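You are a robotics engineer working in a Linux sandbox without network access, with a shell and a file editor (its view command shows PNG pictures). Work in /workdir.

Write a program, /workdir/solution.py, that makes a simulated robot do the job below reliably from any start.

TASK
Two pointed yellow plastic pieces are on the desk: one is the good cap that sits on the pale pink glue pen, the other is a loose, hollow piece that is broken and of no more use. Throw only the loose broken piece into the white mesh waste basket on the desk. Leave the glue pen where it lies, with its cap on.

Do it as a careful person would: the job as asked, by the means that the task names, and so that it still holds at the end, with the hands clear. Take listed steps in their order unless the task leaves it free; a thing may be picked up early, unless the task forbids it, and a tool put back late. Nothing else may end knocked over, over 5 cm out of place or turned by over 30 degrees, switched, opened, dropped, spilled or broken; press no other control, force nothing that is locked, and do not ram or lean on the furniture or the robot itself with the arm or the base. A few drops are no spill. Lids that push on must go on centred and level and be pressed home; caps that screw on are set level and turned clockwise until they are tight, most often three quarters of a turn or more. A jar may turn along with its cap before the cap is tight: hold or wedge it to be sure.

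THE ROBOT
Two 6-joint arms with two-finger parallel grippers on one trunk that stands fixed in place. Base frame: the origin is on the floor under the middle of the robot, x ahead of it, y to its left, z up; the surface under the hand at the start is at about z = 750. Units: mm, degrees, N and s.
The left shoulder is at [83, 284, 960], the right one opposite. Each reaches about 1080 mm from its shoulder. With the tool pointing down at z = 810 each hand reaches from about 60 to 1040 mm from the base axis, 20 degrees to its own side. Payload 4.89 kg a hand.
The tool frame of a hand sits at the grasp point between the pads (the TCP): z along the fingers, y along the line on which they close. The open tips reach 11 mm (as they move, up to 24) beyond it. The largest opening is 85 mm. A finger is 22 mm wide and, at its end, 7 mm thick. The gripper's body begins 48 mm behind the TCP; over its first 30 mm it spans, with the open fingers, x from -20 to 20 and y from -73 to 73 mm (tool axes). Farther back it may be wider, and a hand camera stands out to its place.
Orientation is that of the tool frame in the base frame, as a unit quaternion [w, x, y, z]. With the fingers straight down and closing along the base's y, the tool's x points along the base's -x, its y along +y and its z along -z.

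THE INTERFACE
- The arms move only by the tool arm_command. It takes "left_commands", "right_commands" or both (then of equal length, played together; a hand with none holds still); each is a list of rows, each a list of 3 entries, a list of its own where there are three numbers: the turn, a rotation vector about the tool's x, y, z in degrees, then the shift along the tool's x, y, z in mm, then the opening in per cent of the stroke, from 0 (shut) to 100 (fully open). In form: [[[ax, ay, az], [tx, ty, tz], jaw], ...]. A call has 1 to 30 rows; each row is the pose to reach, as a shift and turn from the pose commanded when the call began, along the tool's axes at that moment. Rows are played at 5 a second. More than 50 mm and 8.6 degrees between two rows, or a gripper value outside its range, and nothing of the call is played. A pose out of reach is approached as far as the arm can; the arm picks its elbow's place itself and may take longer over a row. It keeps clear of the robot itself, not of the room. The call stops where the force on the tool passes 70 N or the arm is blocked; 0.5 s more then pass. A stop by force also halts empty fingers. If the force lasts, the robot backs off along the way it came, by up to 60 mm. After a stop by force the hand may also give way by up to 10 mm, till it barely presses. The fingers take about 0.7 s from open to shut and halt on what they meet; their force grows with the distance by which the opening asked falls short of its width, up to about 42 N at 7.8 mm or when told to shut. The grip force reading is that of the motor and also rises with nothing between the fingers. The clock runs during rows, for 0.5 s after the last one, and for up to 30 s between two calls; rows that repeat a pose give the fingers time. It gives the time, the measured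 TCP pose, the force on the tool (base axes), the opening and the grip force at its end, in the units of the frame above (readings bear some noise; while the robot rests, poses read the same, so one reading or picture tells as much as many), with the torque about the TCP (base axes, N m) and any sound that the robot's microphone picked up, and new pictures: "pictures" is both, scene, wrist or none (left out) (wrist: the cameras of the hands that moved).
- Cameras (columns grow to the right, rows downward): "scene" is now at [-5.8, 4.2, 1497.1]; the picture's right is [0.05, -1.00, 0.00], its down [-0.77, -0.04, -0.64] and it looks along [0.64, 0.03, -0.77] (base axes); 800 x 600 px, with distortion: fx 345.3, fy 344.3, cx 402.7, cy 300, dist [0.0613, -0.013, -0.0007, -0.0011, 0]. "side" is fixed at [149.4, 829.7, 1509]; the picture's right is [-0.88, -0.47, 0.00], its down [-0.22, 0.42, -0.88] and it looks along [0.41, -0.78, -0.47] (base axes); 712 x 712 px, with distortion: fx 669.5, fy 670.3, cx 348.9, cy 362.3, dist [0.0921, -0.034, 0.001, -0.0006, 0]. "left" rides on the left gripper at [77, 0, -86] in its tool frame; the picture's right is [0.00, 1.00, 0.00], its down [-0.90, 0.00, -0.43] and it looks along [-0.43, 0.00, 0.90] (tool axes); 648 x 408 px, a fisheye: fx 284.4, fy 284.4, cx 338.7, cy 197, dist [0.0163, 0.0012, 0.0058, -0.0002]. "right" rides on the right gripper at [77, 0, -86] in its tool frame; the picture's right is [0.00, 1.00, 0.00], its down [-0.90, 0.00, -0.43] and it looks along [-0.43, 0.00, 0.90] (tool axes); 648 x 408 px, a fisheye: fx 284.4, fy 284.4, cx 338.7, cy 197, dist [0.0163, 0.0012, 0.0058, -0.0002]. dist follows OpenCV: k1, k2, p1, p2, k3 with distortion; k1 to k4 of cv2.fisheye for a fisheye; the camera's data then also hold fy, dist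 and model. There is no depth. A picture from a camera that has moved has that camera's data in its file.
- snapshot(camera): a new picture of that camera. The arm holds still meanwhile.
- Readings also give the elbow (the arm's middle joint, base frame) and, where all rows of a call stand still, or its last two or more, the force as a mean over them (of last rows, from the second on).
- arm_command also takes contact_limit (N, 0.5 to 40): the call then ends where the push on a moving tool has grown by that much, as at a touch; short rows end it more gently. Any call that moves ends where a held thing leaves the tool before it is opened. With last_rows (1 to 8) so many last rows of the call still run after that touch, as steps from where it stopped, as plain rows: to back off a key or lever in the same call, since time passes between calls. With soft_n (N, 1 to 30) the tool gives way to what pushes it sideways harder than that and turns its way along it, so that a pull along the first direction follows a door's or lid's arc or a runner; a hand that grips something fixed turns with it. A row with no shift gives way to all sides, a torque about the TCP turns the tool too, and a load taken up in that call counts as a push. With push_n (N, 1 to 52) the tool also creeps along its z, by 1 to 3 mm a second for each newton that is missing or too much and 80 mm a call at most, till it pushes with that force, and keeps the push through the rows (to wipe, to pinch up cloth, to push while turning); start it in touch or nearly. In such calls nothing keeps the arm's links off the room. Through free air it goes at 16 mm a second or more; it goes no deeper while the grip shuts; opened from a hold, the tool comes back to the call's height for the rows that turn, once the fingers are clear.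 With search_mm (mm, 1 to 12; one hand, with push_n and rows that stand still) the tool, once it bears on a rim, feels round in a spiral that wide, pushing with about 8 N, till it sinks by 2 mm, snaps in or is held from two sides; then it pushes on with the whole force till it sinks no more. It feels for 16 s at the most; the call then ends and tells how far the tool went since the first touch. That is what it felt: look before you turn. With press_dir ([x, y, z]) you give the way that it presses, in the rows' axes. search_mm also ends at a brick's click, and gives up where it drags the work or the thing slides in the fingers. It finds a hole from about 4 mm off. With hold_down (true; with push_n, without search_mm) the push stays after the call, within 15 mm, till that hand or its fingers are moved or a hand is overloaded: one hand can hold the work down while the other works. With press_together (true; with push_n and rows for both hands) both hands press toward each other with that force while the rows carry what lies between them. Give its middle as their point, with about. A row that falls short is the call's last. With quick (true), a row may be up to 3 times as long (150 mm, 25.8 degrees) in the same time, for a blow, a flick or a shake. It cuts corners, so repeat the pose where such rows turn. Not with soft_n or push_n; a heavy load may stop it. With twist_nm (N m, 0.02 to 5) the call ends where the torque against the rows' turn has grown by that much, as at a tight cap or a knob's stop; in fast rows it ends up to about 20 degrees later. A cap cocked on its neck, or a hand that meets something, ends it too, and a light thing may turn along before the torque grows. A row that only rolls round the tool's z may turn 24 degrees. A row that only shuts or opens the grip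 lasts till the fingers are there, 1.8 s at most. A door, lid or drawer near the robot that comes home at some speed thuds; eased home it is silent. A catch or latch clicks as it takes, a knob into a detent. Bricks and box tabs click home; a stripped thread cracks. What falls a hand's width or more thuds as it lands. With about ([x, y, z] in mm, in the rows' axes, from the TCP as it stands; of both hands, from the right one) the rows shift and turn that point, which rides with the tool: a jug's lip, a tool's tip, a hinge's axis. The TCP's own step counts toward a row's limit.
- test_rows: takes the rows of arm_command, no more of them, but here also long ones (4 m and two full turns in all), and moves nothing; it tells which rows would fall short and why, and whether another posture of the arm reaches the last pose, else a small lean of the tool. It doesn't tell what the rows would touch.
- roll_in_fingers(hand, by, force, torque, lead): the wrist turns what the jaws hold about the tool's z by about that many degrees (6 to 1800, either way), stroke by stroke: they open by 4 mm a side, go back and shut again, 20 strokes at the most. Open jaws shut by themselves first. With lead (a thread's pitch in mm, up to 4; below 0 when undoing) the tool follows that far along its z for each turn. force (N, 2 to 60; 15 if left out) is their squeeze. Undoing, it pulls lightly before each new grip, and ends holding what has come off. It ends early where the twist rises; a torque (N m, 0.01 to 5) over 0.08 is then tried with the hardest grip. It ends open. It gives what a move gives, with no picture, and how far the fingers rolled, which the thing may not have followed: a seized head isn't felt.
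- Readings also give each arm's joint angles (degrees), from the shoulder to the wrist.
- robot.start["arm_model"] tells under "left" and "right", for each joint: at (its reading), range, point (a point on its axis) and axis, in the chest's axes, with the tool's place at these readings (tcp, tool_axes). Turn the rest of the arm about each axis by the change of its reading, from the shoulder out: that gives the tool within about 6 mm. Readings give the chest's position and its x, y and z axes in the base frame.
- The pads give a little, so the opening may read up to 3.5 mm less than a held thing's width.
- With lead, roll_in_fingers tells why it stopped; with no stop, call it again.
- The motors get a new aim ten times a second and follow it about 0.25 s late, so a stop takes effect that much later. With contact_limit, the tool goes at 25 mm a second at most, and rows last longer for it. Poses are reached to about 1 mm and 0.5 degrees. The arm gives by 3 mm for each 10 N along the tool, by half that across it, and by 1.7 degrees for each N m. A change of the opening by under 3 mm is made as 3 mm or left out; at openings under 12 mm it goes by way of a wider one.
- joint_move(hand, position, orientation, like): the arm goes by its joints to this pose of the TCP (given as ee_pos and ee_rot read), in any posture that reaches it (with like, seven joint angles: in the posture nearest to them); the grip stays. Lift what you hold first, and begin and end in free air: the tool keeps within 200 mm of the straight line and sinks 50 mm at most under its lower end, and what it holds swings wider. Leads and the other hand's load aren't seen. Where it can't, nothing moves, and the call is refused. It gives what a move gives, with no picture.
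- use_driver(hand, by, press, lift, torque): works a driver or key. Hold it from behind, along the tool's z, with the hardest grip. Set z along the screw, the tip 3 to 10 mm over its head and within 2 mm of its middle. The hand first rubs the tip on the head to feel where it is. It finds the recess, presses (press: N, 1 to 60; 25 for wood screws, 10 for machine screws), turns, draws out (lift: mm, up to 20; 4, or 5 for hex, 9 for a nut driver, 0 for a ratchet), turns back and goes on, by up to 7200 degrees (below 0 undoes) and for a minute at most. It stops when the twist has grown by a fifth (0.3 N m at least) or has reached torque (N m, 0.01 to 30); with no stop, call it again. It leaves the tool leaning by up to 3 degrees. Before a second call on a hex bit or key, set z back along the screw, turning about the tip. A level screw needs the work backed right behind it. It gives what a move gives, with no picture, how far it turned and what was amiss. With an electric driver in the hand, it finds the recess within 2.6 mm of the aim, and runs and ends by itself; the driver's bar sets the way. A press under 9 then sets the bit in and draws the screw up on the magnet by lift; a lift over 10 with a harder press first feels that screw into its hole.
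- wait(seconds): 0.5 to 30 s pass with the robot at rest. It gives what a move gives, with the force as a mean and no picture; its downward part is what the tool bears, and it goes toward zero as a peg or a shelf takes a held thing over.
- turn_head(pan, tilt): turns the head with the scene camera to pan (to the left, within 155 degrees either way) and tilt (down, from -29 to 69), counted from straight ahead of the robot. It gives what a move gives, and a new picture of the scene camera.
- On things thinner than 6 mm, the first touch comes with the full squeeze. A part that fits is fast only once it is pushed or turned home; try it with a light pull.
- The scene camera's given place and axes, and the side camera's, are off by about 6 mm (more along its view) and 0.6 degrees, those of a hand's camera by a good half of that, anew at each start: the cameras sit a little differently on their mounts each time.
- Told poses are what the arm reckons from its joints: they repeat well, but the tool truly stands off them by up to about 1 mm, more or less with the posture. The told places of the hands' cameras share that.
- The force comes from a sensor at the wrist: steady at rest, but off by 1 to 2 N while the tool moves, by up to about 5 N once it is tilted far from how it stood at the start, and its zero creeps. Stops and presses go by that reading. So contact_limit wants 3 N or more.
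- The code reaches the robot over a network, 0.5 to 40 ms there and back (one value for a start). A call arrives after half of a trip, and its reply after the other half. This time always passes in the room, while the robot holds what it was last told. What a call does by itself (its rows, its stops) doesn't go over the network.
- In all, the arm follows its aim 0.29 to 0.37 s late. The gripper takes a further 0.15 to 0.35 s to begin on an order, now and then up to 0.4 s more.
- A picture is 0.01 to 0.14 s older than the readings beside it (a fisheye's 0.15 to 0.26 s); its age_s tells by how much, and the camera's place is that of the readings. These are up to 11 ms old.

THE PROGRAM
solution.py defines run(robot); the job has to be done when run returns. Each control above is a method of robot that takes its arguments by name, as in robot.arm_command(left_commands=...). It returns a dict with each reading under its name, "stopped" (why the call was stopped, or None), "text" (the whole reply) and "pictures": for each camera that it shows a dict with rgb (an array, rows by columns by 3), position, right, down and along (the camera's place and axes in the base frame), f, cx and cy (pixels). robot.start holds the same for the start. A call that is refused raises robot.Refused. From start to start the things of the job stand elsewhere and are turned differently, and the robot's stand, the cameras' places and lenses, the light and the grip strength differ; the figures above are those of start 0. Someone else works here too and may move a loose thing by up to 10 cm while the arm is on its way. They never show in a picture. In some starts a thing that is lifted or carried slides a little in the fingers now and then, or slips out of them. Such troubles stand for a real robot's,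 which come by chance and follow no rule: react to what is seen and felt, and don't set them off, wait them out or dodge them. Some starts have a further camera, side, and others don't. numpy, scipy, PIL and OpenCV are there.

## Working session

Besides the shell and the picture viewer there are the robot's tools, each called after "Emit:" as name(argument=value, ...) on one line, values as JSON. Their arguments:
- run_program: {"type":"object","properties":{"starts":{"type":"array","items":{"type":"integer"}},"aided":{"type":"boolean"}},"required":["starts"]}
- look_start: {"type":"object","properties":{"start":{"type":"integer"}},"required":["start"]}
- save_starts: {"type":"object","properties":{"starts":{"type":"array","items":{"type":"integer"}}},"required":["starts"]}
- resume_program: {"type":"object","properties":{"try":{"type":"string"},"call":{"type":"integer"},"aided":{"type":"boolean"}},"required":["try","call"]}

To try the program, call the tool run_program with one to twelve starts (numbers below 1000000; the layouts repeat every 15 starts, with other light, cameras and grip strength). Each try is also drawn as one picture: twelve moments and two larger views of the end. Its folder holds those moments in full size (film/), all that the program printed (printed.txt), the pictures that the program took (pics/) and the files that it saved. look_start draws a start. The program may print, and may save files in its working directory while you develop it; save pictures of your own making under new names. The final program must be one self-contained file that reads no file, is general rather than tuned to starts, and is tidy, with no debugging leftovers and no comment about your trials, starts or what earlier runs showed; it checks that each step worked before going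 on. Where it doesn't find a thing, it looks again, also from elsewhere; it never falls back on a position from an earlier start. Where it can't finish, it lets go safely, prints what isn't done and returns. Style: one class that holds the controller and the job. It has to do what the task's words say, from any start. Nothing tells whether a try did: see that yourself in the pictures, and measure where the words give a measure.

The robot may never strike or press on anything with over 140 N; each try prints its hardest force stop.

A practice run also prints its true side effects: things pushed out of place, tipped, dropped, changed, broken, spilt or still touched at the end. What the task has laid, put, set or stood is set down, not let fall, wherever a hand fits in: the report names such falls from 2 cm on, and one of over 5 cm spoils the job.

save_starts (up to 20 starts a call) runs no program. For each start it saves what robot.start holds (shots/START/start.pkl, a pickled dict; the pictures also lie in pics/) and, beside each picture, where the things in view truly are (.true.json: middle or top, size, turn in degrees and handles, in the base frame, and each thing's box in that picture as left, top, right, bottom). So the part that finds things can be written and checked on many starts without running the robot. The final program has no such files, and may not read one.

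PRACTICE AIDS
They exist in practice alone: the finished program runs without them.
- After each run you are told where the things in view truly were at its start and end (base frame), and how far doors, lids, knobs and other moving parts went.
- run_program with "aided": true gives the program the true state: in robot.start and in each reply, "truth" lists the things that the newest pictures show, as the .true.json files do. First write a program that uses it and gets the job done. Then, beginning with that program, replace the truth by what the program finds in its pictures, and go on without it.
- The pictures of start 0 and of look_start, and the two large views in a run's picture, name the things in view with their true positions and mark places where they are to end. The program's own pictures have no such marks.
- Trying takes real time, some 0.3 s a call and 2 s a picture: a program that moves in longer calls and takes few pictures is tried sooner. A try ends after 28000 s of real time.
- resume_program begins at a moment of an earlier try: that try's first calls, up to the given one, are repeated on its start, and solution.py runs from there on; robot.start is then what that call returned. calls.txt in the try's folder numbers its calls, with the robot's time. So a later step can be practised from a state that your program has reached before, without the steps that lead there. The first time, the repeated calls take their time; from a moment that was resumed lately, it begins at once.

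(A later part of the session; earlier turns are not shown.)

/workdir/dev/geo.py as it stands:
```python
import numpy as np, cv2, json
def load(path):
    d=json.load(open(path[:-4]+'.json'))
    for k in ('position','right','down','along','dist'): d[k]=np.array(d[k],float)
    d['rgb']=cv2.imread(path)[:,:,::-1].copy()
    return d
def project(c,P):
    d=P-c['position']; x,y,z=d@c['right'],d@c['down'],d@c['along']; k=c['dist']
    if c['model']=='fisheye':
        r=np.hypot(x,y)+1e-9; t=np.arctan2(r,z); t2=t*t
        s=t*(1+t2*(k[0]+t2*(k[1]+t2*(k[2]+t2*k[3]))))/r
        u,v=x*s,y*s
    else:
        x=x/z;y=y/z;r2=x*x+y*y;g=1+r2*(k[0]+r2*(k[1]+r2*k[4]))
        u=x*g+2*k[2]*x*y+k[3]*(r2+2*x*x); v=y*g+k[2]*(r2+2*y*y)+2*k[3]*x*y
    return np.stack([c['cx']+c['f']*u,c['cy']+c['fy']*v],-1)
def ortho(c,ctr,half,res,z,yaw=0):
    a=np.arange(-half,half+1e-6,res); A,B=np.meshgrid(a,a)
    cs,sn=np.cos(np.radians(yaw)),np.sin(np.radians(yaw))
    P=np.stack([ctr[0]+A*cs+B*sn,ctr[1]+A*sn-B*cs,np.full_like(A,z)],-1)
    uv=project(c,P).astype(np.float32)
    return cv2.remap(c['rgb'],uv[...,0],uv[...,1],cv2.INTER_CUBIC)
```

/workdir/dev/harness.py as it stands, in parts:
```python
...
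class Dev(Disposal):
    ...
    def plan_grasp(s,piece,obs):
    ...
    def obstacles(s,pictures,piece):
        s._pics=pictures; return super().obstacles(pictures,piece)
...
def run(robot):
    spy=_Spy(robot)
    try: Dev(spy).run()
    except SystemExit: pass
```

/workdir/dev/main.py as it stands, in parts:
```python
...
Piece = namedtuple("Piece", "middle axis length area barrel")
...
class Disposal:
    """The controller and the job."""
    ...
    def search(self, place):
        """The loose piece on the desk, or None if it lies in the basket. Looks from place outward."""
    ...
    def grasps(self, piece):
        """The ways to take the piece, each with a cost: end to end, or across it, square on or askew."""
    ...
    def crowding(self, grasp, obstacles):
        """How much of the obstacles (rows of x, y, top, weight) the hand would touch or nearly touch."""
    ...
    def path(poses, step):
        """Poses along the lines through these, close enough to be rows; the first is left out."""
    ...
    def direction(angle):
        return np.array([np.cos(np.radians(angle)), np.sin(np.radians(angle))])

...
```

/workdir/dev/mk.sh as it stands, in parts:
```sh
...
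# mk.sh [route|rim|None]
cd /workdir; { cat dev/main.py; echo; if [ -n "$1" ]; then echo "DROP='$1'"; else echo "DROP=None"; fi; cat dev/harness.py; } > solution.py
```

Emit:
run_program(starts=[37,38,39,40,41,42], aided=true)

```text
start 37: the program ran to its end; ended at 406 s after 204 calls; force stops 0; side effects: tip cover on the floor; picture: runs/011_start37/film.png
truly, at the start (base frame, mm): empty tool sheath middle [766.0, 338.0, 754.0], turned -55.0 degrees; waste paper basket middle [431.0, 10.0, 895.0], turned -87.0 degrees; glue pen middle [798.0, 350.0, 757.0], turned -147.0 degrees
truly, at the end (base frame, mm): empty tool sheath middle [-26.0, 453.0, 7.0], turned 3.0 degrees; waste paper basket middle [431.0, 10.0, 895.0], turned -87.0 degrees; glue pen middle [792.0, 349.0, 757.0], turned 32.0 degrees; brayer drum middle [625.0, 135.0, 763.0], turned to 0.9 degrees (shut 0.0, open 360.0); journal pen middle [612.0, -129.0, 756.0], turned 2.0 degrees; tweezer leg middle [676.0, -17.0, 754.0], turned to -0.0 degrees (shut 0.0, open 3.0); tweezers middle [684.0, -22.0, 750.0], turned -47.0 degrees; brayer roller middle [625.0, 205.0, 758.0], turned -90.0 degrees; pen cap middle [616.0, -186.0, 756.0], turned 2.0 degrees; washi tape strip middle [724.0, 126.0, 750.0], its own corners [[717.0, 158.0, 750.0], [716.0, 96.0, 750.0], [731.0, 95.0, 750.0], [732.0, 157.0, 750.0]], 100% lying open
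truly, parts that move: album cover turns from 0 (shut) to 186 (open) degrees: -0 at the start, -0 to -0 on the way, -0 at the end; tape runner roller turns from 0 (shut) to 360 (open) degrees: -0 at the start, -0 to -0 on the way, -0 at the end; brayer drum turns from 0 (shut) to 360 (open) degrees: 0.9 at the start, 0.9 to 0.9 on the way, 0.9 at the end; tweezer leg turns from 0 (shut) to 3 (open) degrees: -0 at the start, -0 to -0 on the way, -0 at the end; lamp head turns from -25 (shut) to 50 (open) degrees: -0 at the start, -0 to -0 on the way, -0 at the end; punch lever turns from 0 (shut) to 11 (open) degrees: -0 at the start, -0 to -0 on the way, -0 at the end; album ring half turns from 0 (shut) to 100 (open) degrees: 0 at the start, 0 to 0 on the way, 0 at the end
Not done: the loose piece is not known to be in the basket (it was not found on the desk).

start 38: the program ran to its end; ended at 305 s after 176 calls; force stops 0; side effects: none; picture: runs/011_start38/film.png
truly, at the start (base frame, mm): empty tool sheath middle [816.0, 288.0, 754.0], turned -55.0 degrees; waste paper basket middle [472.0, -134.0, 895.0], turned -100.0 degrees; glue pen middle [848.0, 300.0, 757.0], turned -147.0 degrees
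truly, at the end (base frame, mm): empty tool sheath middle [466.0, -131.0, 758.0], turned 64.0 degrees; waste paper basket middle [472.0, -134.0, 895.0], turned -100.0 degrees; glue pen middle [848.0, 300.0, 757.0], turned -147.0 degrees; bottle lid middle [1001.0, 288.0, 916.0], turned -90.0 degrees; tape runner middle [728.0, 328.0, 761.0], turned -93.0 degrees; double-sided tape roll middle [788.0, 178.0, 756.0], turned -90.0 degrees; brayer roller middle [675.0, 155.0, 758.0], turned -90.0 degrees; glue pen cap middle [877.0, 257.0, 757.0], turned -147.0 degrees; foam tape roll middle [917.0, 304.0, 771.0], turned -50.0 degrees; drink bottle middle [1001.0, 288.0, 830.0], turned -90.0 degrees; dotted washi tape strip middle [859.0, 346.0, 750.0], its own corners [[843.0, 356.0, 750.0], [841.0, 341.0, 750.0], [875.0, 336.0, 750.0], [877.0, 351.0, 750.0]], 100% lying open; brayer drum middle [675.0, 85.0, 763.0], turned to 1.6 degrees (shut 0.0, open 360.0); word label die-cut middle [805.0, 415.0, 750.0], turned -90.0 degrees; net rosette middle [799.0, 80.0, 754.0], turned -90.0 degrees; washi tape strip middle [774.0, 77.0, 750.0], its own corners [[767.0, 108.0, 750.0], [766.0, 46.0, 750.0], [781.0, 46.0, 750.0], [782.0, 108.0, 750.0]], 100% lying open; cellophane sleeve middle [851.0, 415.0, 750.0], its own corners [[801.0, 473.0, 750.0], [787.0, 374.0, 750.0], [901.0, 358.0, 750.0], [915.0, 457.0, 750.0]], 100% lying open
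truly, parts that move: brayer drum turns from 0 (shut) to 360 (open) degrees: -0 at the start, -0 to 1.6 on the way, 1.6 at the end; album cover turns from 0 (shut) to 186 (open) degrees: -0 at the start, -0 to -0 on the way, -0 at the end; tape runner roller turns from 0 (shut) to 360 (open) degrees: -0 at the start, -0 to -0 on the way, -0 at the end; tweezer leg turns from 0 (shut) to 3 (open) degrees: -0 at the start, -0 to -0 on the way, -0 at the end; album ring half turns from 0 (shut) to 100 (open) degrees: 0 at the start, 0 to 0 on the way, 0 at the end; lamp head turns from -25 (shut) to 50 (open) degrees: -0 at the start, -0 to -0 on the way, -0 at the end
Done: the loose piece lies in the basket.

start 39: the program ran to its end; ended at 93 s after 40 calls; force stops 0; side effects: none; picture: runs/011_start39/film.png
truly, at the start (base frame, mm): empty tool sheath middle [766.0, 338.0, 754.0], turned -55.0 degrees; waste paper basket middle [417.0, 0.0, 895.0], turned 96.0 degrees; glue pen middle [798.0, 350.0, 757.0], turned -147.0 degrees
truly, at the end (base frame, mm): empty tool sheath middle [352.0, -17.0, 761.0], turned 10.0 degrees; waste paper basket middle [417.0, 0.0, 895.0], turned 96.0 degrees; glue pen middle [798.0, 350.0, 757.0], turned -147.0 degrees; bottle lid middle [951.0, 338.0, 916.0], turned -90.0 degrees; drink bottle middle [951.0, 338.0, 830.0], turned -90.0 degrees; glue pen cap middle [827.0, 307.0, 757.0], turned -147.0 degrees; foam tape roll middle [867.0, 354.0, 771.0], turned -50.0 degrees; tape runner middle [678.0, 378.0, 761.0], turned -93.0 degrees; double-sided tape roll middle [738.0, 228.0, 756.0], turned -90.0 degrees; dotted washi tape strip middle [809.0, 396.0, 750.0], its own corners [[793.0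, 406.0, 750.0], [791.0, 391.0, 750.0], [825.0, 386.0, 750.0], [827.0, 401.0, 750.0]], 100% lying open; brayer roller middle [625.0, 205.0, 758.0], turned -90.0 degrees; floral card middle [870.0, 219.0, 751.0], its own corners [[834.0, 271.0, 751.0], [810.0, 199.0, 751.0], [906.0, 166.0, 751.0], [931.0, 239.0, 751.0]], 100% lying open; style card middle [844.0, 184.0, 750.0], turned -90.0 degrees; word label die-cut middle [755.0, 465.0, 750.0], turned -90.0 degrees; lace strip middle [845.0, 173.0, 751.0], its own corners [[803.0, 202.0, 751.0], [797.0, 179.0, 751.0], [886.0, 145.0, 751.0], [893.0, 168.0, 751.0]], 100% lying open; net rosette middle [749.0, 130.0, 754.0], turned -90.0 degrees
truly, parts that move: album cover turns from 0 (shut) to 186 (open) degrees: -0 at the start, -0 to -0 on the way, -0 at the end; tape runner roller turns from 0 (shut) to 360 (open) degrees: -0 at the start, -0 to -0 on the way, -0 at the end; brayer drum turns from 0 (shut) to 360 (open) degrees: -0 at the start, -0 to -0 on the way, -0 at the end; tweezer leg turns from 0 (shut) to 3 (open) degrees: -0 at the start, -0 to -0 on the way, -0 at the end
Done: the loose piece lies in the basket.

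start 40: the program ran to its end; ended at 457 s after 294 calls; force stops 0; side effects: none; picture: runs/011_start40/film.png
truly, at the start (base frame, mm): empty tool sheath middle [816.0, 338.0, 754.0], turned -55.0 degrees; waste paper basket middle [473.0, -147.0, 895.0], turned 4.0 degrees; glue pen middle [848.0, 350.0, 757.0], turned -147.0 degrees
truly, at the end (base frame, mm): empty tool sheath middle [393.0, -123.0, 757.0], turned -121.0 degrees; waste paper basket middle [466.0, -145.0, 895.0], turned 3.0 degrees; glue pen middle [848.0, 350.0, 757.0], turned -147.0 degrees; bottle lid middle [1002.0, 337.0, 916.0], turned -90.0 degrees; tape runner middle [728.0, 378.0, 761.0], turned -93.0 degrees; double-sided tape roll middle [788.0, 227.0, 756.0], turned -89.0 degrees; brayer roller middle [675.0, 205.0, 758.0], turned -90.0 degrees; glue pen cap middle [877.0, 306.0, 757.0], turned -147.0 degrees; foam tape roll middle [917.0, 354.0, 771.0], turned -50.0 degrees; drink bottle middle [1002.0, 337.0, 830.0], turned -90.0 degrees; dotted washi tape strip middle [859.0, 396.0, 750.0], its own corners [[844.0, 406.0, 750.0], [841.0, 391.0, 750.0], [875.0, 386.0, 750.0], [877.0, 401.0, 750.0]], 100% lying open; brayer drum middle [675.0, 135.0, 763.0], turned to -0.0 degrees (shut 0.0, open 360.0); word label die-cut middle [805.0, 465.0, 750.0], turned -90.0 degrees; net rosette middle [799.0, 130.0, 754.0], turned -90.0 degrees; cellophane sleeve middle [851.0, 465.0, 750.0], its own corners [[801.0, 523.0, 750.0], [787.0, 424.0, 750.0], [901.0, 408.0, 750.0], [915.0, 507.0, 750.0]], 100% lying open; washi tape strip middle [774.0, 126.0, 750.0], its own corners [[767.0, 158.0, 750.0], [766.0, 96.0, 750.0], [781.0, 95.0, 750.0], [782.0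, 157.0, 750.0]], 100% lying open
truly, parts that move: brayer drum turns from 0 (shut) to 360 (open) degrees: -0 at the start, -0 to -0 on the way, -0 at the end; album cover turns from 0 (shut) to 186 (open) degrees: -0 at the start, -0 to -0 on the way, -0 at the end; tape runner roller turns from 0 (shut) to 360 (open) degrees: -0 at the start, -0 to -0 on the way, -0 at the end; tweezer leg turns from 0 (shut) to 3 (open) degrees: -0 at the start, -0 to -0 on the way, -0 at the end; album ring half turns from 0 (shut) to 100 (open) degrees: 0 at the start, 0 to 0 on the way, 0 at the end; lamp head turns from -25 (shut) to 50 (open) degrees: -0 at the start, -0 to -0 on the way, -0 at the end
Done: the loose piece lies in the basket.

start 41: the program ran to its end; ended at 162 s after 89 calls; force stops 0; side effects: none; picture: runs/011_start41/film.png
truly, at the start (base frame, mm): empty tool sheath middle [766.0, 338.0, 754.0], turned -55.0 degrees; waste paper basket middle [420.0, -4.0, 895.0], turned 102.0 degrees; glue pen middle [798.0, 350.0, 757.0], turned -147.0 degrees
truly, at the end (base frame, mm): empty tool sheath middle [963.0, 67.0, 753.0], turned 135.0 degrees; waste paper basket middle [420.0, -4.0, 895.0], turned 102.0 degrees; glue pen middle [798.0, 350.0, 757.0], turned -147.0 degrees; brayer drum middle [625.0, 135.0, 763.0], turned to -0.0 degrees (shut 0.0, open 360.0); journal pen middle [612.0, -129.0, 756.0], turned 2.0 degrees; tweezer leg middle [676.0, -17.0, 754.0], turned to -0.0 degrees (shut 0.0, open 3.0); tweezers middle [684.0, -22.0, 750.0], turned -47.0 degrees; pen cap middle [616.0, -186.0, 756.0], turned 2.0 degrees; brayer roller middle [625.0, 205.0, 758.0], turned -90.0 degrees; leaf-shaped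 ink pad lid middle [727.0, -97.0, 763.0], turned -117.0 degrees
truly, parts that move: album cover turns from 0 (shut) to 186 (open) degrees: -0 at the start, -0 to -0 on the way, -0 at the end; tape runner roller turns from 0 (shut) to 360 (open) degrees: -0 at the start, -0 to -0 on the way, -0 at the end; brayer drum turns from 0 (shut) to 360 (open) degrees: -0 at the start, -0 to -0 on the way, -0 at the end; tweezer leg turns from 0 (shut) to 3 (open) degrees: -0 at the start, -0 to -0 on the way, -0 at the end; lamp head turns from -25 (shut) to 50 (open) degrees: -0 at the start, -0 to -0 on the way, -0 at the end; album ring half turns from 0 (shut) to 100 (open) degrees: 0 at the start, 0 to 0 on the way, 0 at the end
Not done: the loose piece is not known to be in the basket (it was not found on the desk).

start 42: the program ran to its end; ended at 289 s after 156 calls; force stops 0; side effects: none; picture: runs/011_start42/film.png
truly, at the start (base frame, mm): empty tool sheath middle [816.0, 388.0, 754.0], turned -55.0 degrees; waste paper basket middle [485.0, -97.0, 895.0], turned 11.0 degrees; glue pen middle [848.0, 400.0, 757.0], turned -147.0 degrees
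truly, at the end (base frame, mm): empty tool sheath middle [562.0, -84.0, 757.0], turned -102.0 degrees; waste paper basket middle [485.0, -97.0, 895.0], turned 11.0 degrees; glue pen middle [849.0, 400.0, 757.0], turned -147.0 degrees; bottle lid middle [1002.0, 387.0, 916.0], turned -90.0 degrees; tape runner middle [728.0, 428.0, 761.0], turned -93.0 degrees; double-sided tape roll middle [788.0, 278.0, 756.0], turned -90.0 degrees; brayer roller middle [675.0, 255.0, 758.0], turned -90.0 degrees; glue pen cap middle [877.0, 356.0, 757.0], turned -148.0 degrees; foam tape roll middle [917.0, 404.0, 771.0], turned -50.0 degrees; drink bottle middle [1002.0, 387.0, 830.0], turned -90.0 degrees; dotted washi tape strip middle [859.0, 446.0, 750.0], its own corners [[844.0, 456.0, 750.0], [841.0, 441.0, 750.0], [875.0, 436.0, 750.0], [877.0, 451.0, 750.0]], 100% lying open; brayer drum middle [675.0, 185.0, 763.0], turned to 0.0 degrees (shut 0.0, open 360.0); word label die-cut middle [805.0, 515.0, 750.0], turned -90.0 degrees; net rosette middle [799.0, 180.0, 754.0], turned -90.0 degrees; washi tape strip middle [774.0, 176.0, 750.0], its own corners [[767.0, 208.0, 750.0], [766.0, 146.0, 750.0], [781.0, 145.0, 750.0], [782.0, 207.0, 750.0]], 100% lying open; cellophane sleeve middle [851.0, 515.0, 750.0], its own corners [[801.0, 573.0, 750.0], [787.0, 474.0, 750.0], [901.0, 458.0, 750.0], [915.0, 557.0, 750.0]], 100% lying open
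truly, parts that move: brayer drum turns from 0 (shut) to 360 (open) degrees: -0 at the start, -0 to -0 on the way, 0 at the end; album cover turns from 0 (shut) to 186 (open) degrees: -0 at the start, -0 to -0 on the way, -0 at the end; tape runner roller turns from 0 (shut) to 360 (open) degrees: -0 at the start, -0 to -0 on the way, -0 at the end; tweezer leg turns from 0 (shut) to 3 (open) degrees: -0 at the start, -0 to -0 on the way, -0 at the end; album ring half turns from 0 (shut) to 100 (open) degrees: 0 at the start, 0 to 0 on the way, 0 at the end; lamp head turns from -25 (shut) to 50 (open) degrees: -0 at the start, -0 to -0 on the way, -0 at the end
Done: the loose piece lies in the basket.
```

```bash
cd /workdir && python3 dev/sum.py 011
```

```text
37 405.5s at([766,338,754],-55,0) yaw36lean0open65.6w58.1/c3 | at([752,311,754],-55,0) yaw35lean0open68.6w58.6/c0 OK | 
      DROP at([737,318,754],56,0) yaw55lean0open30.1w20.1/c1 OK | 
      DROP looks4 at([824,370,759],-148,161) yaw35lean-20open26.6w19.1/c2 | at([824,370,759],-148,161) yaw35lean-20open27.0w19.5/c6 | at([824,370,759],-148,161) yaw34lean-30open21.9w16.9/c27 | at([824,370,759],-148,161) yaw-5lean-20open37.0w29.5/c7 CLOSEFAIL | at([821,375,757],175,136) yaw-4lean-10open22.5w15.0/c14 CLOSEFAIL | at([822,379,753],173,177) yaw-8lean0open24.3w16.8/c28 OK | 
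      DROP => [-26.0, 453.0, 7.0], 3.0, 90) Not done: the loose piece is not known to be in the basket (it was not found on the desk).
38 305.3s at([816,288,754],-55,0) yaw35lean0open66.2w58.7/c1 OK | 
      DROP at([647,257,754],-26,0) yaw-26lean0open30.7w20.7/c0 OK | 
      DROP at([823,-167,766],115,178) yaw-66lean-10open27.4w17.4/c24 STOP( stopped in row 14 (right hand): the force on the tool changed) OK | 
      DROP at([635,-354,753],7,178) yaw7lean0open30.7w20.7/c0 STOP( stopped in row 14 (right hand): the force on the tool changed) OK | 
      DROP looks2 at([698,-51,757],-99,6) yaw-9lean0open69.7w59.7/c0 OK | 
      DROP at([778,247,754],1,0) yaw-89lean0open68.6w58.6/c0 OK | => [466.0, -131.0, 758.0], 64.0, 0) DONE
39 93.0s at([766,338,754],-55,0) yaw35lean0open66.0w58.5/c4 | at([743,319,754],-57,0) yaw-57lean0open30.4w20.4/c0 OK | 
      DROP => [352.0, -17.0, 761.0], 10.0, 90) DONE
40 456.6s at([816,338,754],-55,0) yaw35lean0open66.4w58.9/c2 OK | SLIP@741.0,229.9,1004.7 at([750,262,764],-49,19) yaw44lean0open68.0w58.0/c4 OK | 
      DROP at([757,306,753],44,178) yaw-46lean0open68.5w58.5/c0 OK | 
      DROP looks2 at([709,-177,753],77,178) yaw-13lean10open69.1w59.1/c0 STOP( stopped in row 13 (right hand): the force on the tool changed) SLIP@710.2,-174.4,777.0 SLIP@711.2,-173.5,781.8 SLIP@712.0,-173.0,784.6 CLOSEFAIL | at([707,-190,753],73,178) yaw-17lean10open67.2w59.7/c0 STOP( stopped in row 13 (right hand): the force on the tool changed) OK | 
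      DROP at([551,-406,754],-69,0) yaw-69lean0open30.8w20.8/c0 STOP( stopped in row 14 (right hand): the force on the tool changed) OK | 
      DROP looks2 at([709,-173,754],-54,0) yaw-55lean10open30.7w20.7/c0 STOP( stopped in row 14 (right hand): the force on the tool changed) SLIP@725.0,-194.3,830.8 CLOSEFAIL | at([681,-219,754],-97,0) yaw-7lean10open68.5w58.5/c0 STOP( stopped in row 14 (right hand): the force on the tool changed) OK | SLIP@608.7,-186.0,1109.8 at([580,-262,754],-6,0) yaw85lean-20open68.6w58.6/c0 STOP( stopped in row 14 (right hand): the force on the tool changed) SLIP@580.9,-265.9,772.6 SLIP@582.2,-267.0,775.6 SLIP@583.1,-266.9,778.6 CLOSEFAIL | SLIP@580.5,-293.8,852.0 looks2 at([572,-257,754],-11,0) yaw149lean-20open33.9w23.9/c0 STOP( stopped in row 14 (right hand): the force on the tool changed) OK | => [393.0, -123.0, 757.0], -121.0, 178) DONE
41 161.5s at([766,338,754],-55,0) yaw35lean-10open65.9w58.4/c5 | at([754,310,754],-51,0) yaw-51lean0open30.5w20.5/c2 OK | 
      DROP at([842,67,754],-70,178) yaw-70lean-10open23.7w18.7/c53 OK | 
      DROP => [963.0, 67.0, 753.0], 135.0, 178) Not done: the loose piece is not known to be in the basket (it was not found on the desk).
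42 288.9s at([816,388,754],-55,0) yaw35lean0open65.5w58.0/c2 OK | SLIP@658.7,86.7,1075.1 at([792,41,753],-171,178) yaw9lean-10open30.5w20.5/c0 OK | 
      DROP at([722,317,753],177,178) yaw-3lean0open30.5w20.5/c0 OK | 
      DROP looks4 at([402,64,754],-30,0) yaw-31lean-10open30.6w20.6/c0 OK | 
      DROP at([818,285,764],-172,20) yaw4lean0open27.0w19.5/c13 OK | 
      DROP at([827,325,754],9,0) yaw8lean0open25.3w17.8/c13 OK | => [562.0, -84.0, 757.0], -102.0, 178) DONE
```

```bash
cd /workdir && tail -42 runs/011_start41/log.txt | cut -c1-110; ls runs/011_start41/pics | tail -22 | tr '\n' ' '; grep -A40 -m1 "824.0, 370.0" runs/011_start37/log.txt | grep -v "^    #" | cut -c1-120 | head -24
```

```text
   yellow_share -> 0.86 
    #50 117.5 left [846.8, 59.6, 777.2] 24.1 0.1   
    #51 119.6 left [846.7, 59.7, 777.3] 19.4 30.5   
    #52 121.1 left [843.1, 69.5, 831.3] 19.4 31.0   
   yellow_share -> 0.8 
   close_on -> True 
   pick_up -> True 
    #54 122.7 left [834.5, 90.8, 959.9] 19.4 31.1   
    #55 124.7 left [765.0, 295.6, 961.1] 19.1 31.0   
    #56 126.8 left [591.2, 141.7, 1110.5] 27.4 0.1   ['heard: thud']
  DROPPED
    #57 128.7 left [492.0, -9.0, 1112.1] 85.0 0.0   
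   find_basket -> [418. -12.] 
    #60 130.4 left [465.3, 18.5, 1111.1] 85.3 0.0   
   find_basket -> [418. -12.] 
   lies_in_basket -> False ([963.0, 67.0, 753.0], 135.0, 178)
    #63 132.7 left [568.3, 141.9, 1110.9] 85.0 0.0   
   loose_piece -> None ([963.0, 67.0, 753.0], 135.0, 178)
    #65 134.3 left [655.4, 179.8, 1111.1] 85.0 0.1   
   loose_piece -> None ([963.0, 67.0, 753.0], 135.0, 178)
    #67 136.4 left [744.6, -12.2, 1110.6] 85.0 0.0   
   loose_piece -> None ([963.0, 67.0, 753.0], 135.0, 178)
    #69 139.4 left [408.9, 222.5, 1109.2] 85.0 0.0   
   loose_piece -> None ([963.0, 67.0, 753.0], 135.0, 178)
    #71 142.2 left [696.5, 451.5, 1111.7] 85.0 0.0   
   loose_piece -> None ([963.0, 67.0, 753.0], 135.0, 178)
    #73 144.5 left [427.1, 450.7, 1111.7] 85.0 0.1   
   loose_piece -> None ([963.0, 67.0, 753.0], 135.0, 178)
    #75 146.3 left [379.9, 480.3, 1251.3] 85.3 0.1   
    #76 149.4 right [655.9, -203.0, 1111.2] 85.3 0.1   
   loose_piece -> None ([963.0, 67.0, 753.0], 135.0, 178)
    #78 151.6 right [408.5, -247.3, 1110.6] 85.3 0.0   
   loose_piece -> None ([963.0, 67.0, 753.0], 135.0, 178)
    #80 154.3 right [697.3, -449.9, 1110.9] 85.3 0.0   
   loose_piece -> None ([963.0, 67.0, 753.0], 135.0, 178)
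    #82 156.7 right [427.4, -450.3, 1110.3] 85.3 0.1   
   loose_piece -> None ([963.0, 67.0, 753.0], 135.0, 178)
    #84 159.8 right [494.6, -11.4, 1112.0] 85.3 0.1   
   find_basket -> [418. -12.] 
    #87 161.5 right [465.4, 17.3, 1110.8] 85.3 0.0   
   find_basket -> [418. -12.] 
   lies_in_basket -> False ([963.0, 67.0, 753.0], 135.0, 178)
085_left.json 085_left.png 087_left.json 087_left.png 089_left.json 089_left.png 093_right.json 093_right.png 095_right.json 095_right.png 097_right.json 097_right.png 099_right.json 099_right.png 102_right.json 102_right.png 103_scene.json 103_scene.png 105_right.json 105_right.png 106_scene.json 106_scene.png    loose_piece -> None ([824.0, 370.0, 759.0], -148.0, 161)
   loose_piece -> None ([824.0, 370.0, 759.0], -148.0, 161)
   loose_piece -> None ([824.0, 370.0, 759.0], -148.0, 161)
   loose_piece -> Piece([826.1 368.7 754. ] ang -140 L 49.8 pink 0.25) ([824.0, 370.0, 759.0], -148.0, 161)
   search -> Piece([826.1 368.7 754. ] ang -140 L 49.8 pink 0.25) 
   loose_piece -> Piece([823.9 369.3 754. ] ang -146 L 55.3 pink 0.19) ([824.0, 370.0, 759.0], -148.0, 161)
   loose_piece -> Piece([825.3 369.6 754. ] ang -142 L 51.9 pink 0.22) ([824.0, 370.0, 759.0], -148.0, 161)
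   loose_piece -> Piece([823.2 367.8 754. ] ang -142 L 60.0 pink 0.16) ([824.0, 370.0, 759.0], -148.0, 161)
   loose_piece -> Piece([823.6 370.2 760.2] ang -145 L 54.7 pink 0.19) ([824.0, 370.0, 759.0], -148.0, 161)
   study -> Piece([823.6 370.2 760.2] ang -145 L 54.7 pink 0.19) ([824.0, 370.0, 759.0], -148.0, 161)
  crowding 2.7 mount [-1.3 -3.1 -1. ]
   plan_grasp -> Grasp([820.1 366.4 755.3] yaw 35 lean -20 open 26.6 w 19.1) 
   loose_piece -> None ([824.0, 370.0, 759.0], -148.0, 161)
   pick_up -> False 
   loose_piece -> Piece([825.2 369.4 754. ] ang -144 L 48.1 pink 0.25) ([824.0, 370.0, 759.0], -148.0, 161)
   search -> Piece([825.2 369.4 754. ] ang -144 L 48.1 pink 0.25) 
   loose_piece -> Piece([823.6 369.8 754. ] ang -145 L 55.8 pink 0.19) ([824.0, 370.0, 759.0], -148.0, 161)
   loose_piece -> Piece([825.2 369.6 754. ] ang -142 L 52.6 pink 0.22) ([824.0, 370.0, 759.0], -148.0, 161)
   loose_piece -> Piece([823.2 367.8 754. ] ang -142 L 59.8 pink 0.16) ([824.0, 370.0, 759.0], -148.0, 161)
   loose_piece -> Piece([823.1 370.6 760.4] ang -145 L 54.5 pink 0.19) ([824.0, 370.0, 759.0], -148.0, 161)
   study -> Piece([823.1 370.6 760.4] ang -145 L 54.5 pink 0.19) ([824.0, 370.0, 759.0], -148.0, 161)
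  crowding 6.0 mount [-1.4 -3.1 -1.3]
   plan_grasp -> Grasp([818.2 368.9 755.5] yaw 35 lean -20 open 27.0 w 19.5) 
   loose_piece -> None ([824.0, 370.0, 759.0], -148.0, 161)
```

```bash
cd /workdir && python3 - <<'E'
import sys; sys.path.insert(0,'dev')
from geo import *
import glob
fs=sorted(glob.glob('runs/011_start41/pics/*_left.png'))[-6:]
out=[]
for f in fs[:3]:
    c=load(f); uv=project(c,np.array([963,67,753.])); im=c['rgb'][:,:,::-1].copy(); cv2.circle(im,tuple(uv.astype(int).tolist()),22,(0,255,0),1); out.append(im)
o=ortho(load(fs[1]),(963,67),100,.49,754)[:408,:408,::-1]
out.append(np.hstack([o,np.zeros((408,240,3),np.uint8)]))
cv2.imwrite('pics/nf.png',np.vstack([np.hstack(out[:2]),np.hstack(out[2:])]))
E
```

```text
(no output)
```

View /workdir/pics/nf.png

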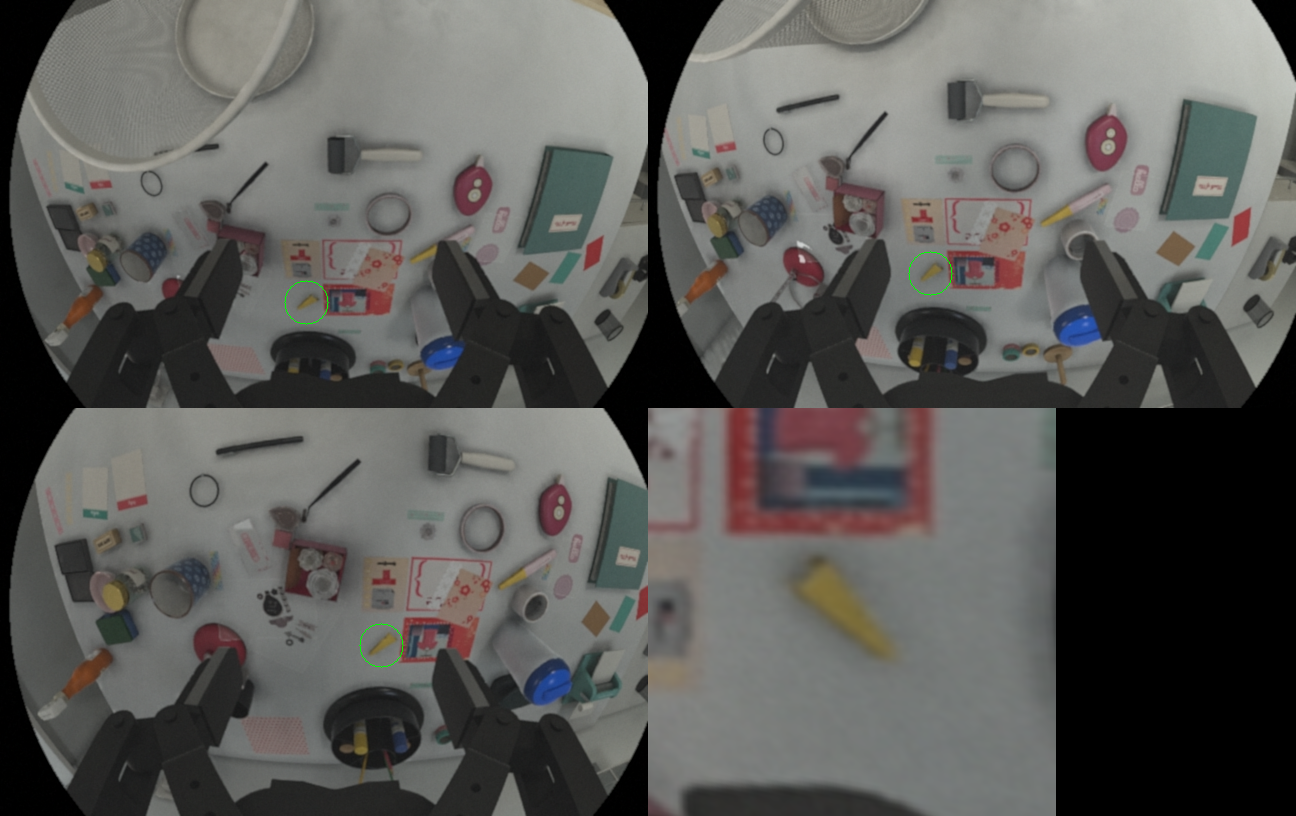

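```bash
cd /workdir && grep -h "find_basket" runs/011_start40/log.txt | uniq -c | tr '\n' ' '; python3 - <<'E'
import cv2,numpy as np,json,glob
ims=[cv2.imread(f'runs/011_start{i}/plan{k}.png') for i,k in ((41,1),(37,4),(40,4),(41,3),(40,9),(42,5))]
ims=[cv2.resize(i[60:440,np.r_[60:440,561:941]],None,fx=.85,fy=.85,interpolation=cv2.INTER_AREA) for i in ims]
cv2.imwrite('pics/plans11.png',np.vstack([np.hstack(ims[k:k+2]) for k in (0,2,4)]))
T={}
for f in glob.glob('runs/011_start38/pics/*.true.json')+glob.glob('shots/8/pics/*.true.json'):
    for t in json.load(open(f))['things']: T[t['name']]=t
print(len(T))
for t in T.values():
    if t.get('foot_top_z',[0,0])[1]>800: print(t['name'],t['centre'],t['size'],t['foot_top_z'])
E
```

```text
      1    find_basket -> [ 470. -146.]        1    find_basket -> [ 470. -144.]        1    find_basket -> [ 470. -146.]        1    find_basket -> [ 472. -148.]        1    find_basket -> [ 466. -144.]        2    find_basket -> [ 468. -144.]        1    find_basket -> [ 466. -142.]        1    find_basket -> [ 468. -144.]        2    find_basket -> [ 466. -144.]        1    find_basket -> [ 468. -144.]        2    find_basket -> [ 466. -144.]        2    find_basket -> [ 468. -144.]        1    find_basket -> [ 462. -142.]        5    find_basket -> [ 464. -142.]        1    find_basket -> [ 464. -144.]        1    find_basket -> [ 466. -144.]        1    find_basket -> [ 464. -142.]  3
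waste paper basket [472.0, -134.0, 895.0] [260.0, 260.0, 290.0] [750.0, 1040.0]
```

View /workdir/pics/plans11.png

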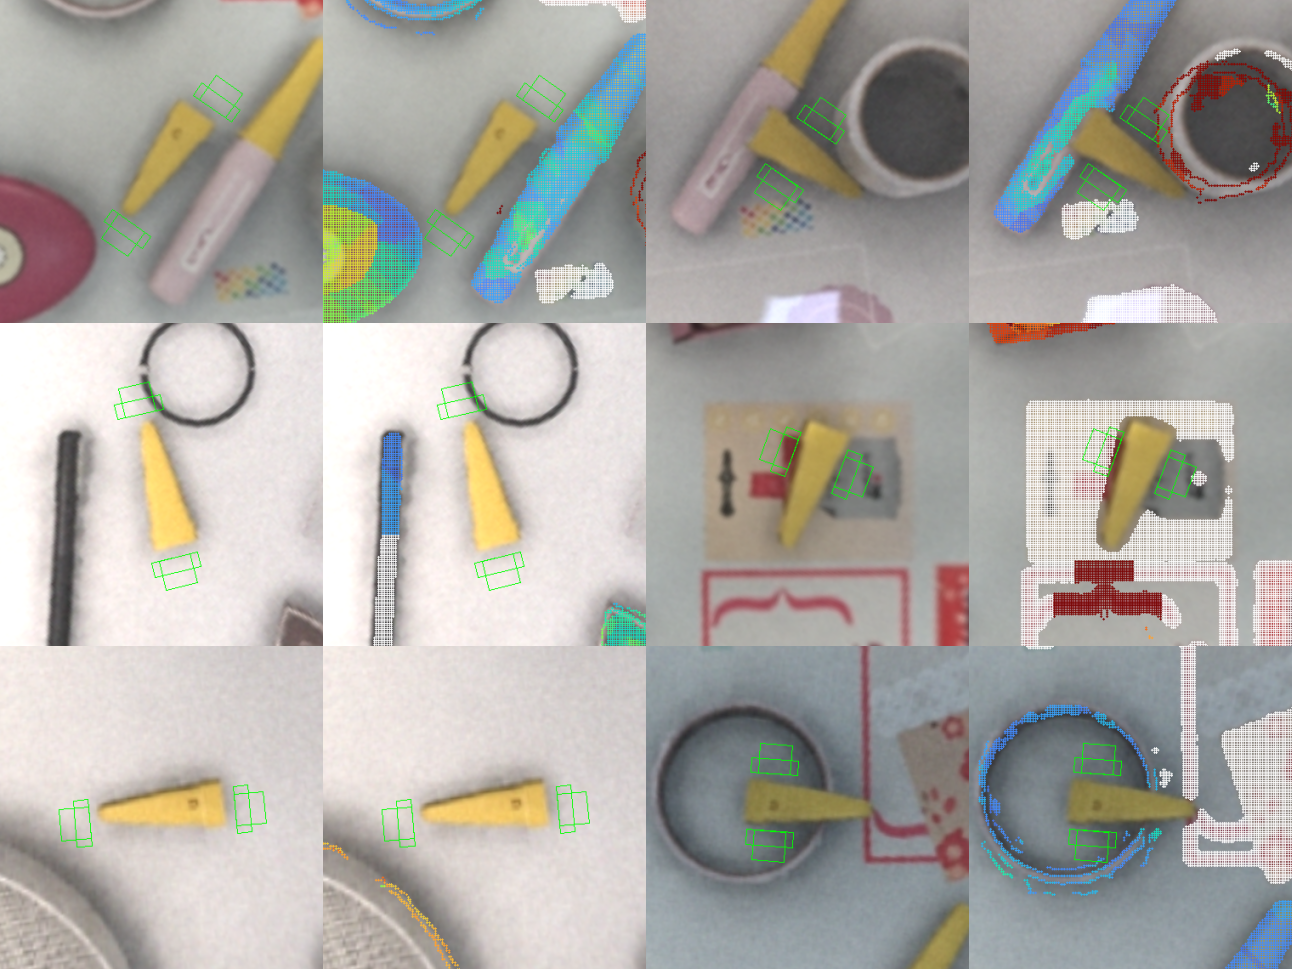

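```bash
cd /workdir && python3 - <<'E'
s=open('dev/harness.py').read()
s=s.replace("    except SystemExit: pass","    finally: _pickle.dump(spy.T,open('truth.pkl','wb'))")
open('dev/harness.py','w').write(s)
E
cat > dev/edit.py <<'E'
import re
class Ed:
    def __init__(o,p='/workdir/dev/main.py'): o.p=p; o.s=open(p).read()
    def sub(o,name,new):
        m=re.search(r'(    @staticmethod\n)?    def %s\(.*?(?=\n    (def |@staticmethod|# -----)|\n\n\ndef run)'%name,o.s,re.S)
        assert m,name
        o.s=o.s[:m.start()]+new.strip('\n')+'\n'+o.s[m.end():]
    def rep(o,a,b):
        assert o.s.count(a)==1,(a,o.s.count(a)); o.s=o.s.replace(a,b)
    def save(o): open(o.p,'w').write(o.s)
E
python3 - <<'E'
import sys; sys.path.insert(0,'/workdir/dev')
from edit import Ed
e=Ed()
e.rep("3 + 0.12 * shift ** 2","8 + 0.12 * shift ** 2")
e.rep("self.direction(yaw) * lean / 5","self.direction(yaw) * np.clip(lean / 2.5, -6, 6)")
e.rep("3 * abs(lean) + abs(yaw) / 60","abs(lean) * (2 + width / 15) + abs(yaw) / 60")
e.rep("np.bincount(labels.ravel())[labels] >= 6","np.bincount(labels.ravel())[labels] >= 10")
e.rep('''        patch = ((np.ptp(colour, axis=2) > 0.06 * light + 1) | (light < 0.45 * np.median(light))) & (light > 5) & ~own
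        patch = ndimage.binary_opening(patch, iterations=1)
''','''        coloured = ndimage.binary_opening(np.ptp(colour, axis=2) > 0.06 * light + 1)
        patch = (coloured | (light < 0.55 * np.median(light))) & (light > 5) & ~own
''')
e.save()
E
cat > dev/replan.py <<'E'
import sys,glob,pickle; sys.path.insert(0,'/workdir/dev')
from main import *
from multiprocessing import Pool
class R: start={}; Refused=Exception
def f(p):
    pics,piece,basket,hand=pickle.load(open(p,'rb')); d=Disposal(R); d.basket=basket; d.hand=hand; piece=Piece(*piece)
    o=d.obstacles(pics,piece); g=d.plan_grasp(piece,o)
    al=sorted(((c+d.crowding(x,o),x) for c,x in d.grasps(piece) if c<150),key=lambda t:t[0])
    cross=next((c for c,x in al if x.width<50),0); ee=next((c for c,x in al if x.width>50 and x.lean==0),0)
    return '%s yaw%.0f lean%d w%.0f open%.0f crowd%.0f | best cross %.0f, end-end %.0f'%(p[5:],g.yaw,g.lean,g.width,g.opening,d.crowding(g,o),cross,ee)
if __name__=='__main__':
    cv2.setNumThreads(1)
    print('\n'.join(Pool(4).map(f,sorted(sum((glob.glob(a) for a in sys.argv[1:]),[])))))
E
nproc; python3 dev/replan.py 'runs/00[89]*/plan1.pkl' 'runs/01*/plan1.pkl' runs/011_start40/plan4.pkl
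```

```text
2
008_start14/plan1.pkl yaw36 lean0 w58 open66 crowd4 | best cross 103, end-end 15
008_start30/plan1.pkl yaw35 lean0 w58 open66 crowd17 | best cross 94, end-end 29
009_start31/plan1.pkl yaw35 lean0 w58 open66 crowd4 | best cross 132, end-end 16
009_start32/plan1.pkl yaw35 lean0 w59 open66 crowd4 | best cross 132, end-end 19
009_start33/plan1.pkl yaw35 lean0 w58 open66 crowd11 | best cross 139, end-end 23
009_start34/plan1.pkl yaw35 lean0 w58 open66 crowd6 | best cross 124, end-end 18
009_start35/plan1.pkl yaw35 lean0 w59 open66 crowd2 | best cross 171, end-end 17
009_start36/plan1.pkl yaw35 lean0 w58 open66 crowd7 | best cross 114, end-end 19
010_start31/plan1.pkl yaw35 lean0 w58 open66 crowd1 | best cross 106, end-end 16
010_start32/plan1.pkl yaw35 lean0 w59 open66 crowd3 | best cross 155, end-end 17
010_start34/plan1.pkl yaw35 lean0 w58 open66 crowd6 | best cross 126, end-end 17
010_start35/plan1.pkl yaw35 lean0 w59 open66 crowd11 | best cross 215, end-end 23
011_start37/plan1.pkl yaw36 lean0 w58 open66 crowd5 | best cross 148, end-end 17
011_start38/plan1.pkl yaw35 lean0 w59 open66 crowd2 | best cross 110, end-end 17
011_start39/plan1.pkl yaw35 lean0 w58 open66 crowd4 | best cross 125, end-end 16
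011_start40/plan1.pkl yaw35 lean0 w59 open66 crowd2 | best cross 100, end-end 17
011_start40/plan4.pkl yaw-13 lean10 w59 open67 crowd7 | best cross 1, end-end 15
011_start41/plan1.pkl yaw35 lean0 w58 open66 crowd38 | best cross 145, end-end 52
011_start42/plan1.pkl yaw35 lean0 w58 open66 crowd3 | best cross 112, end-end 17
```

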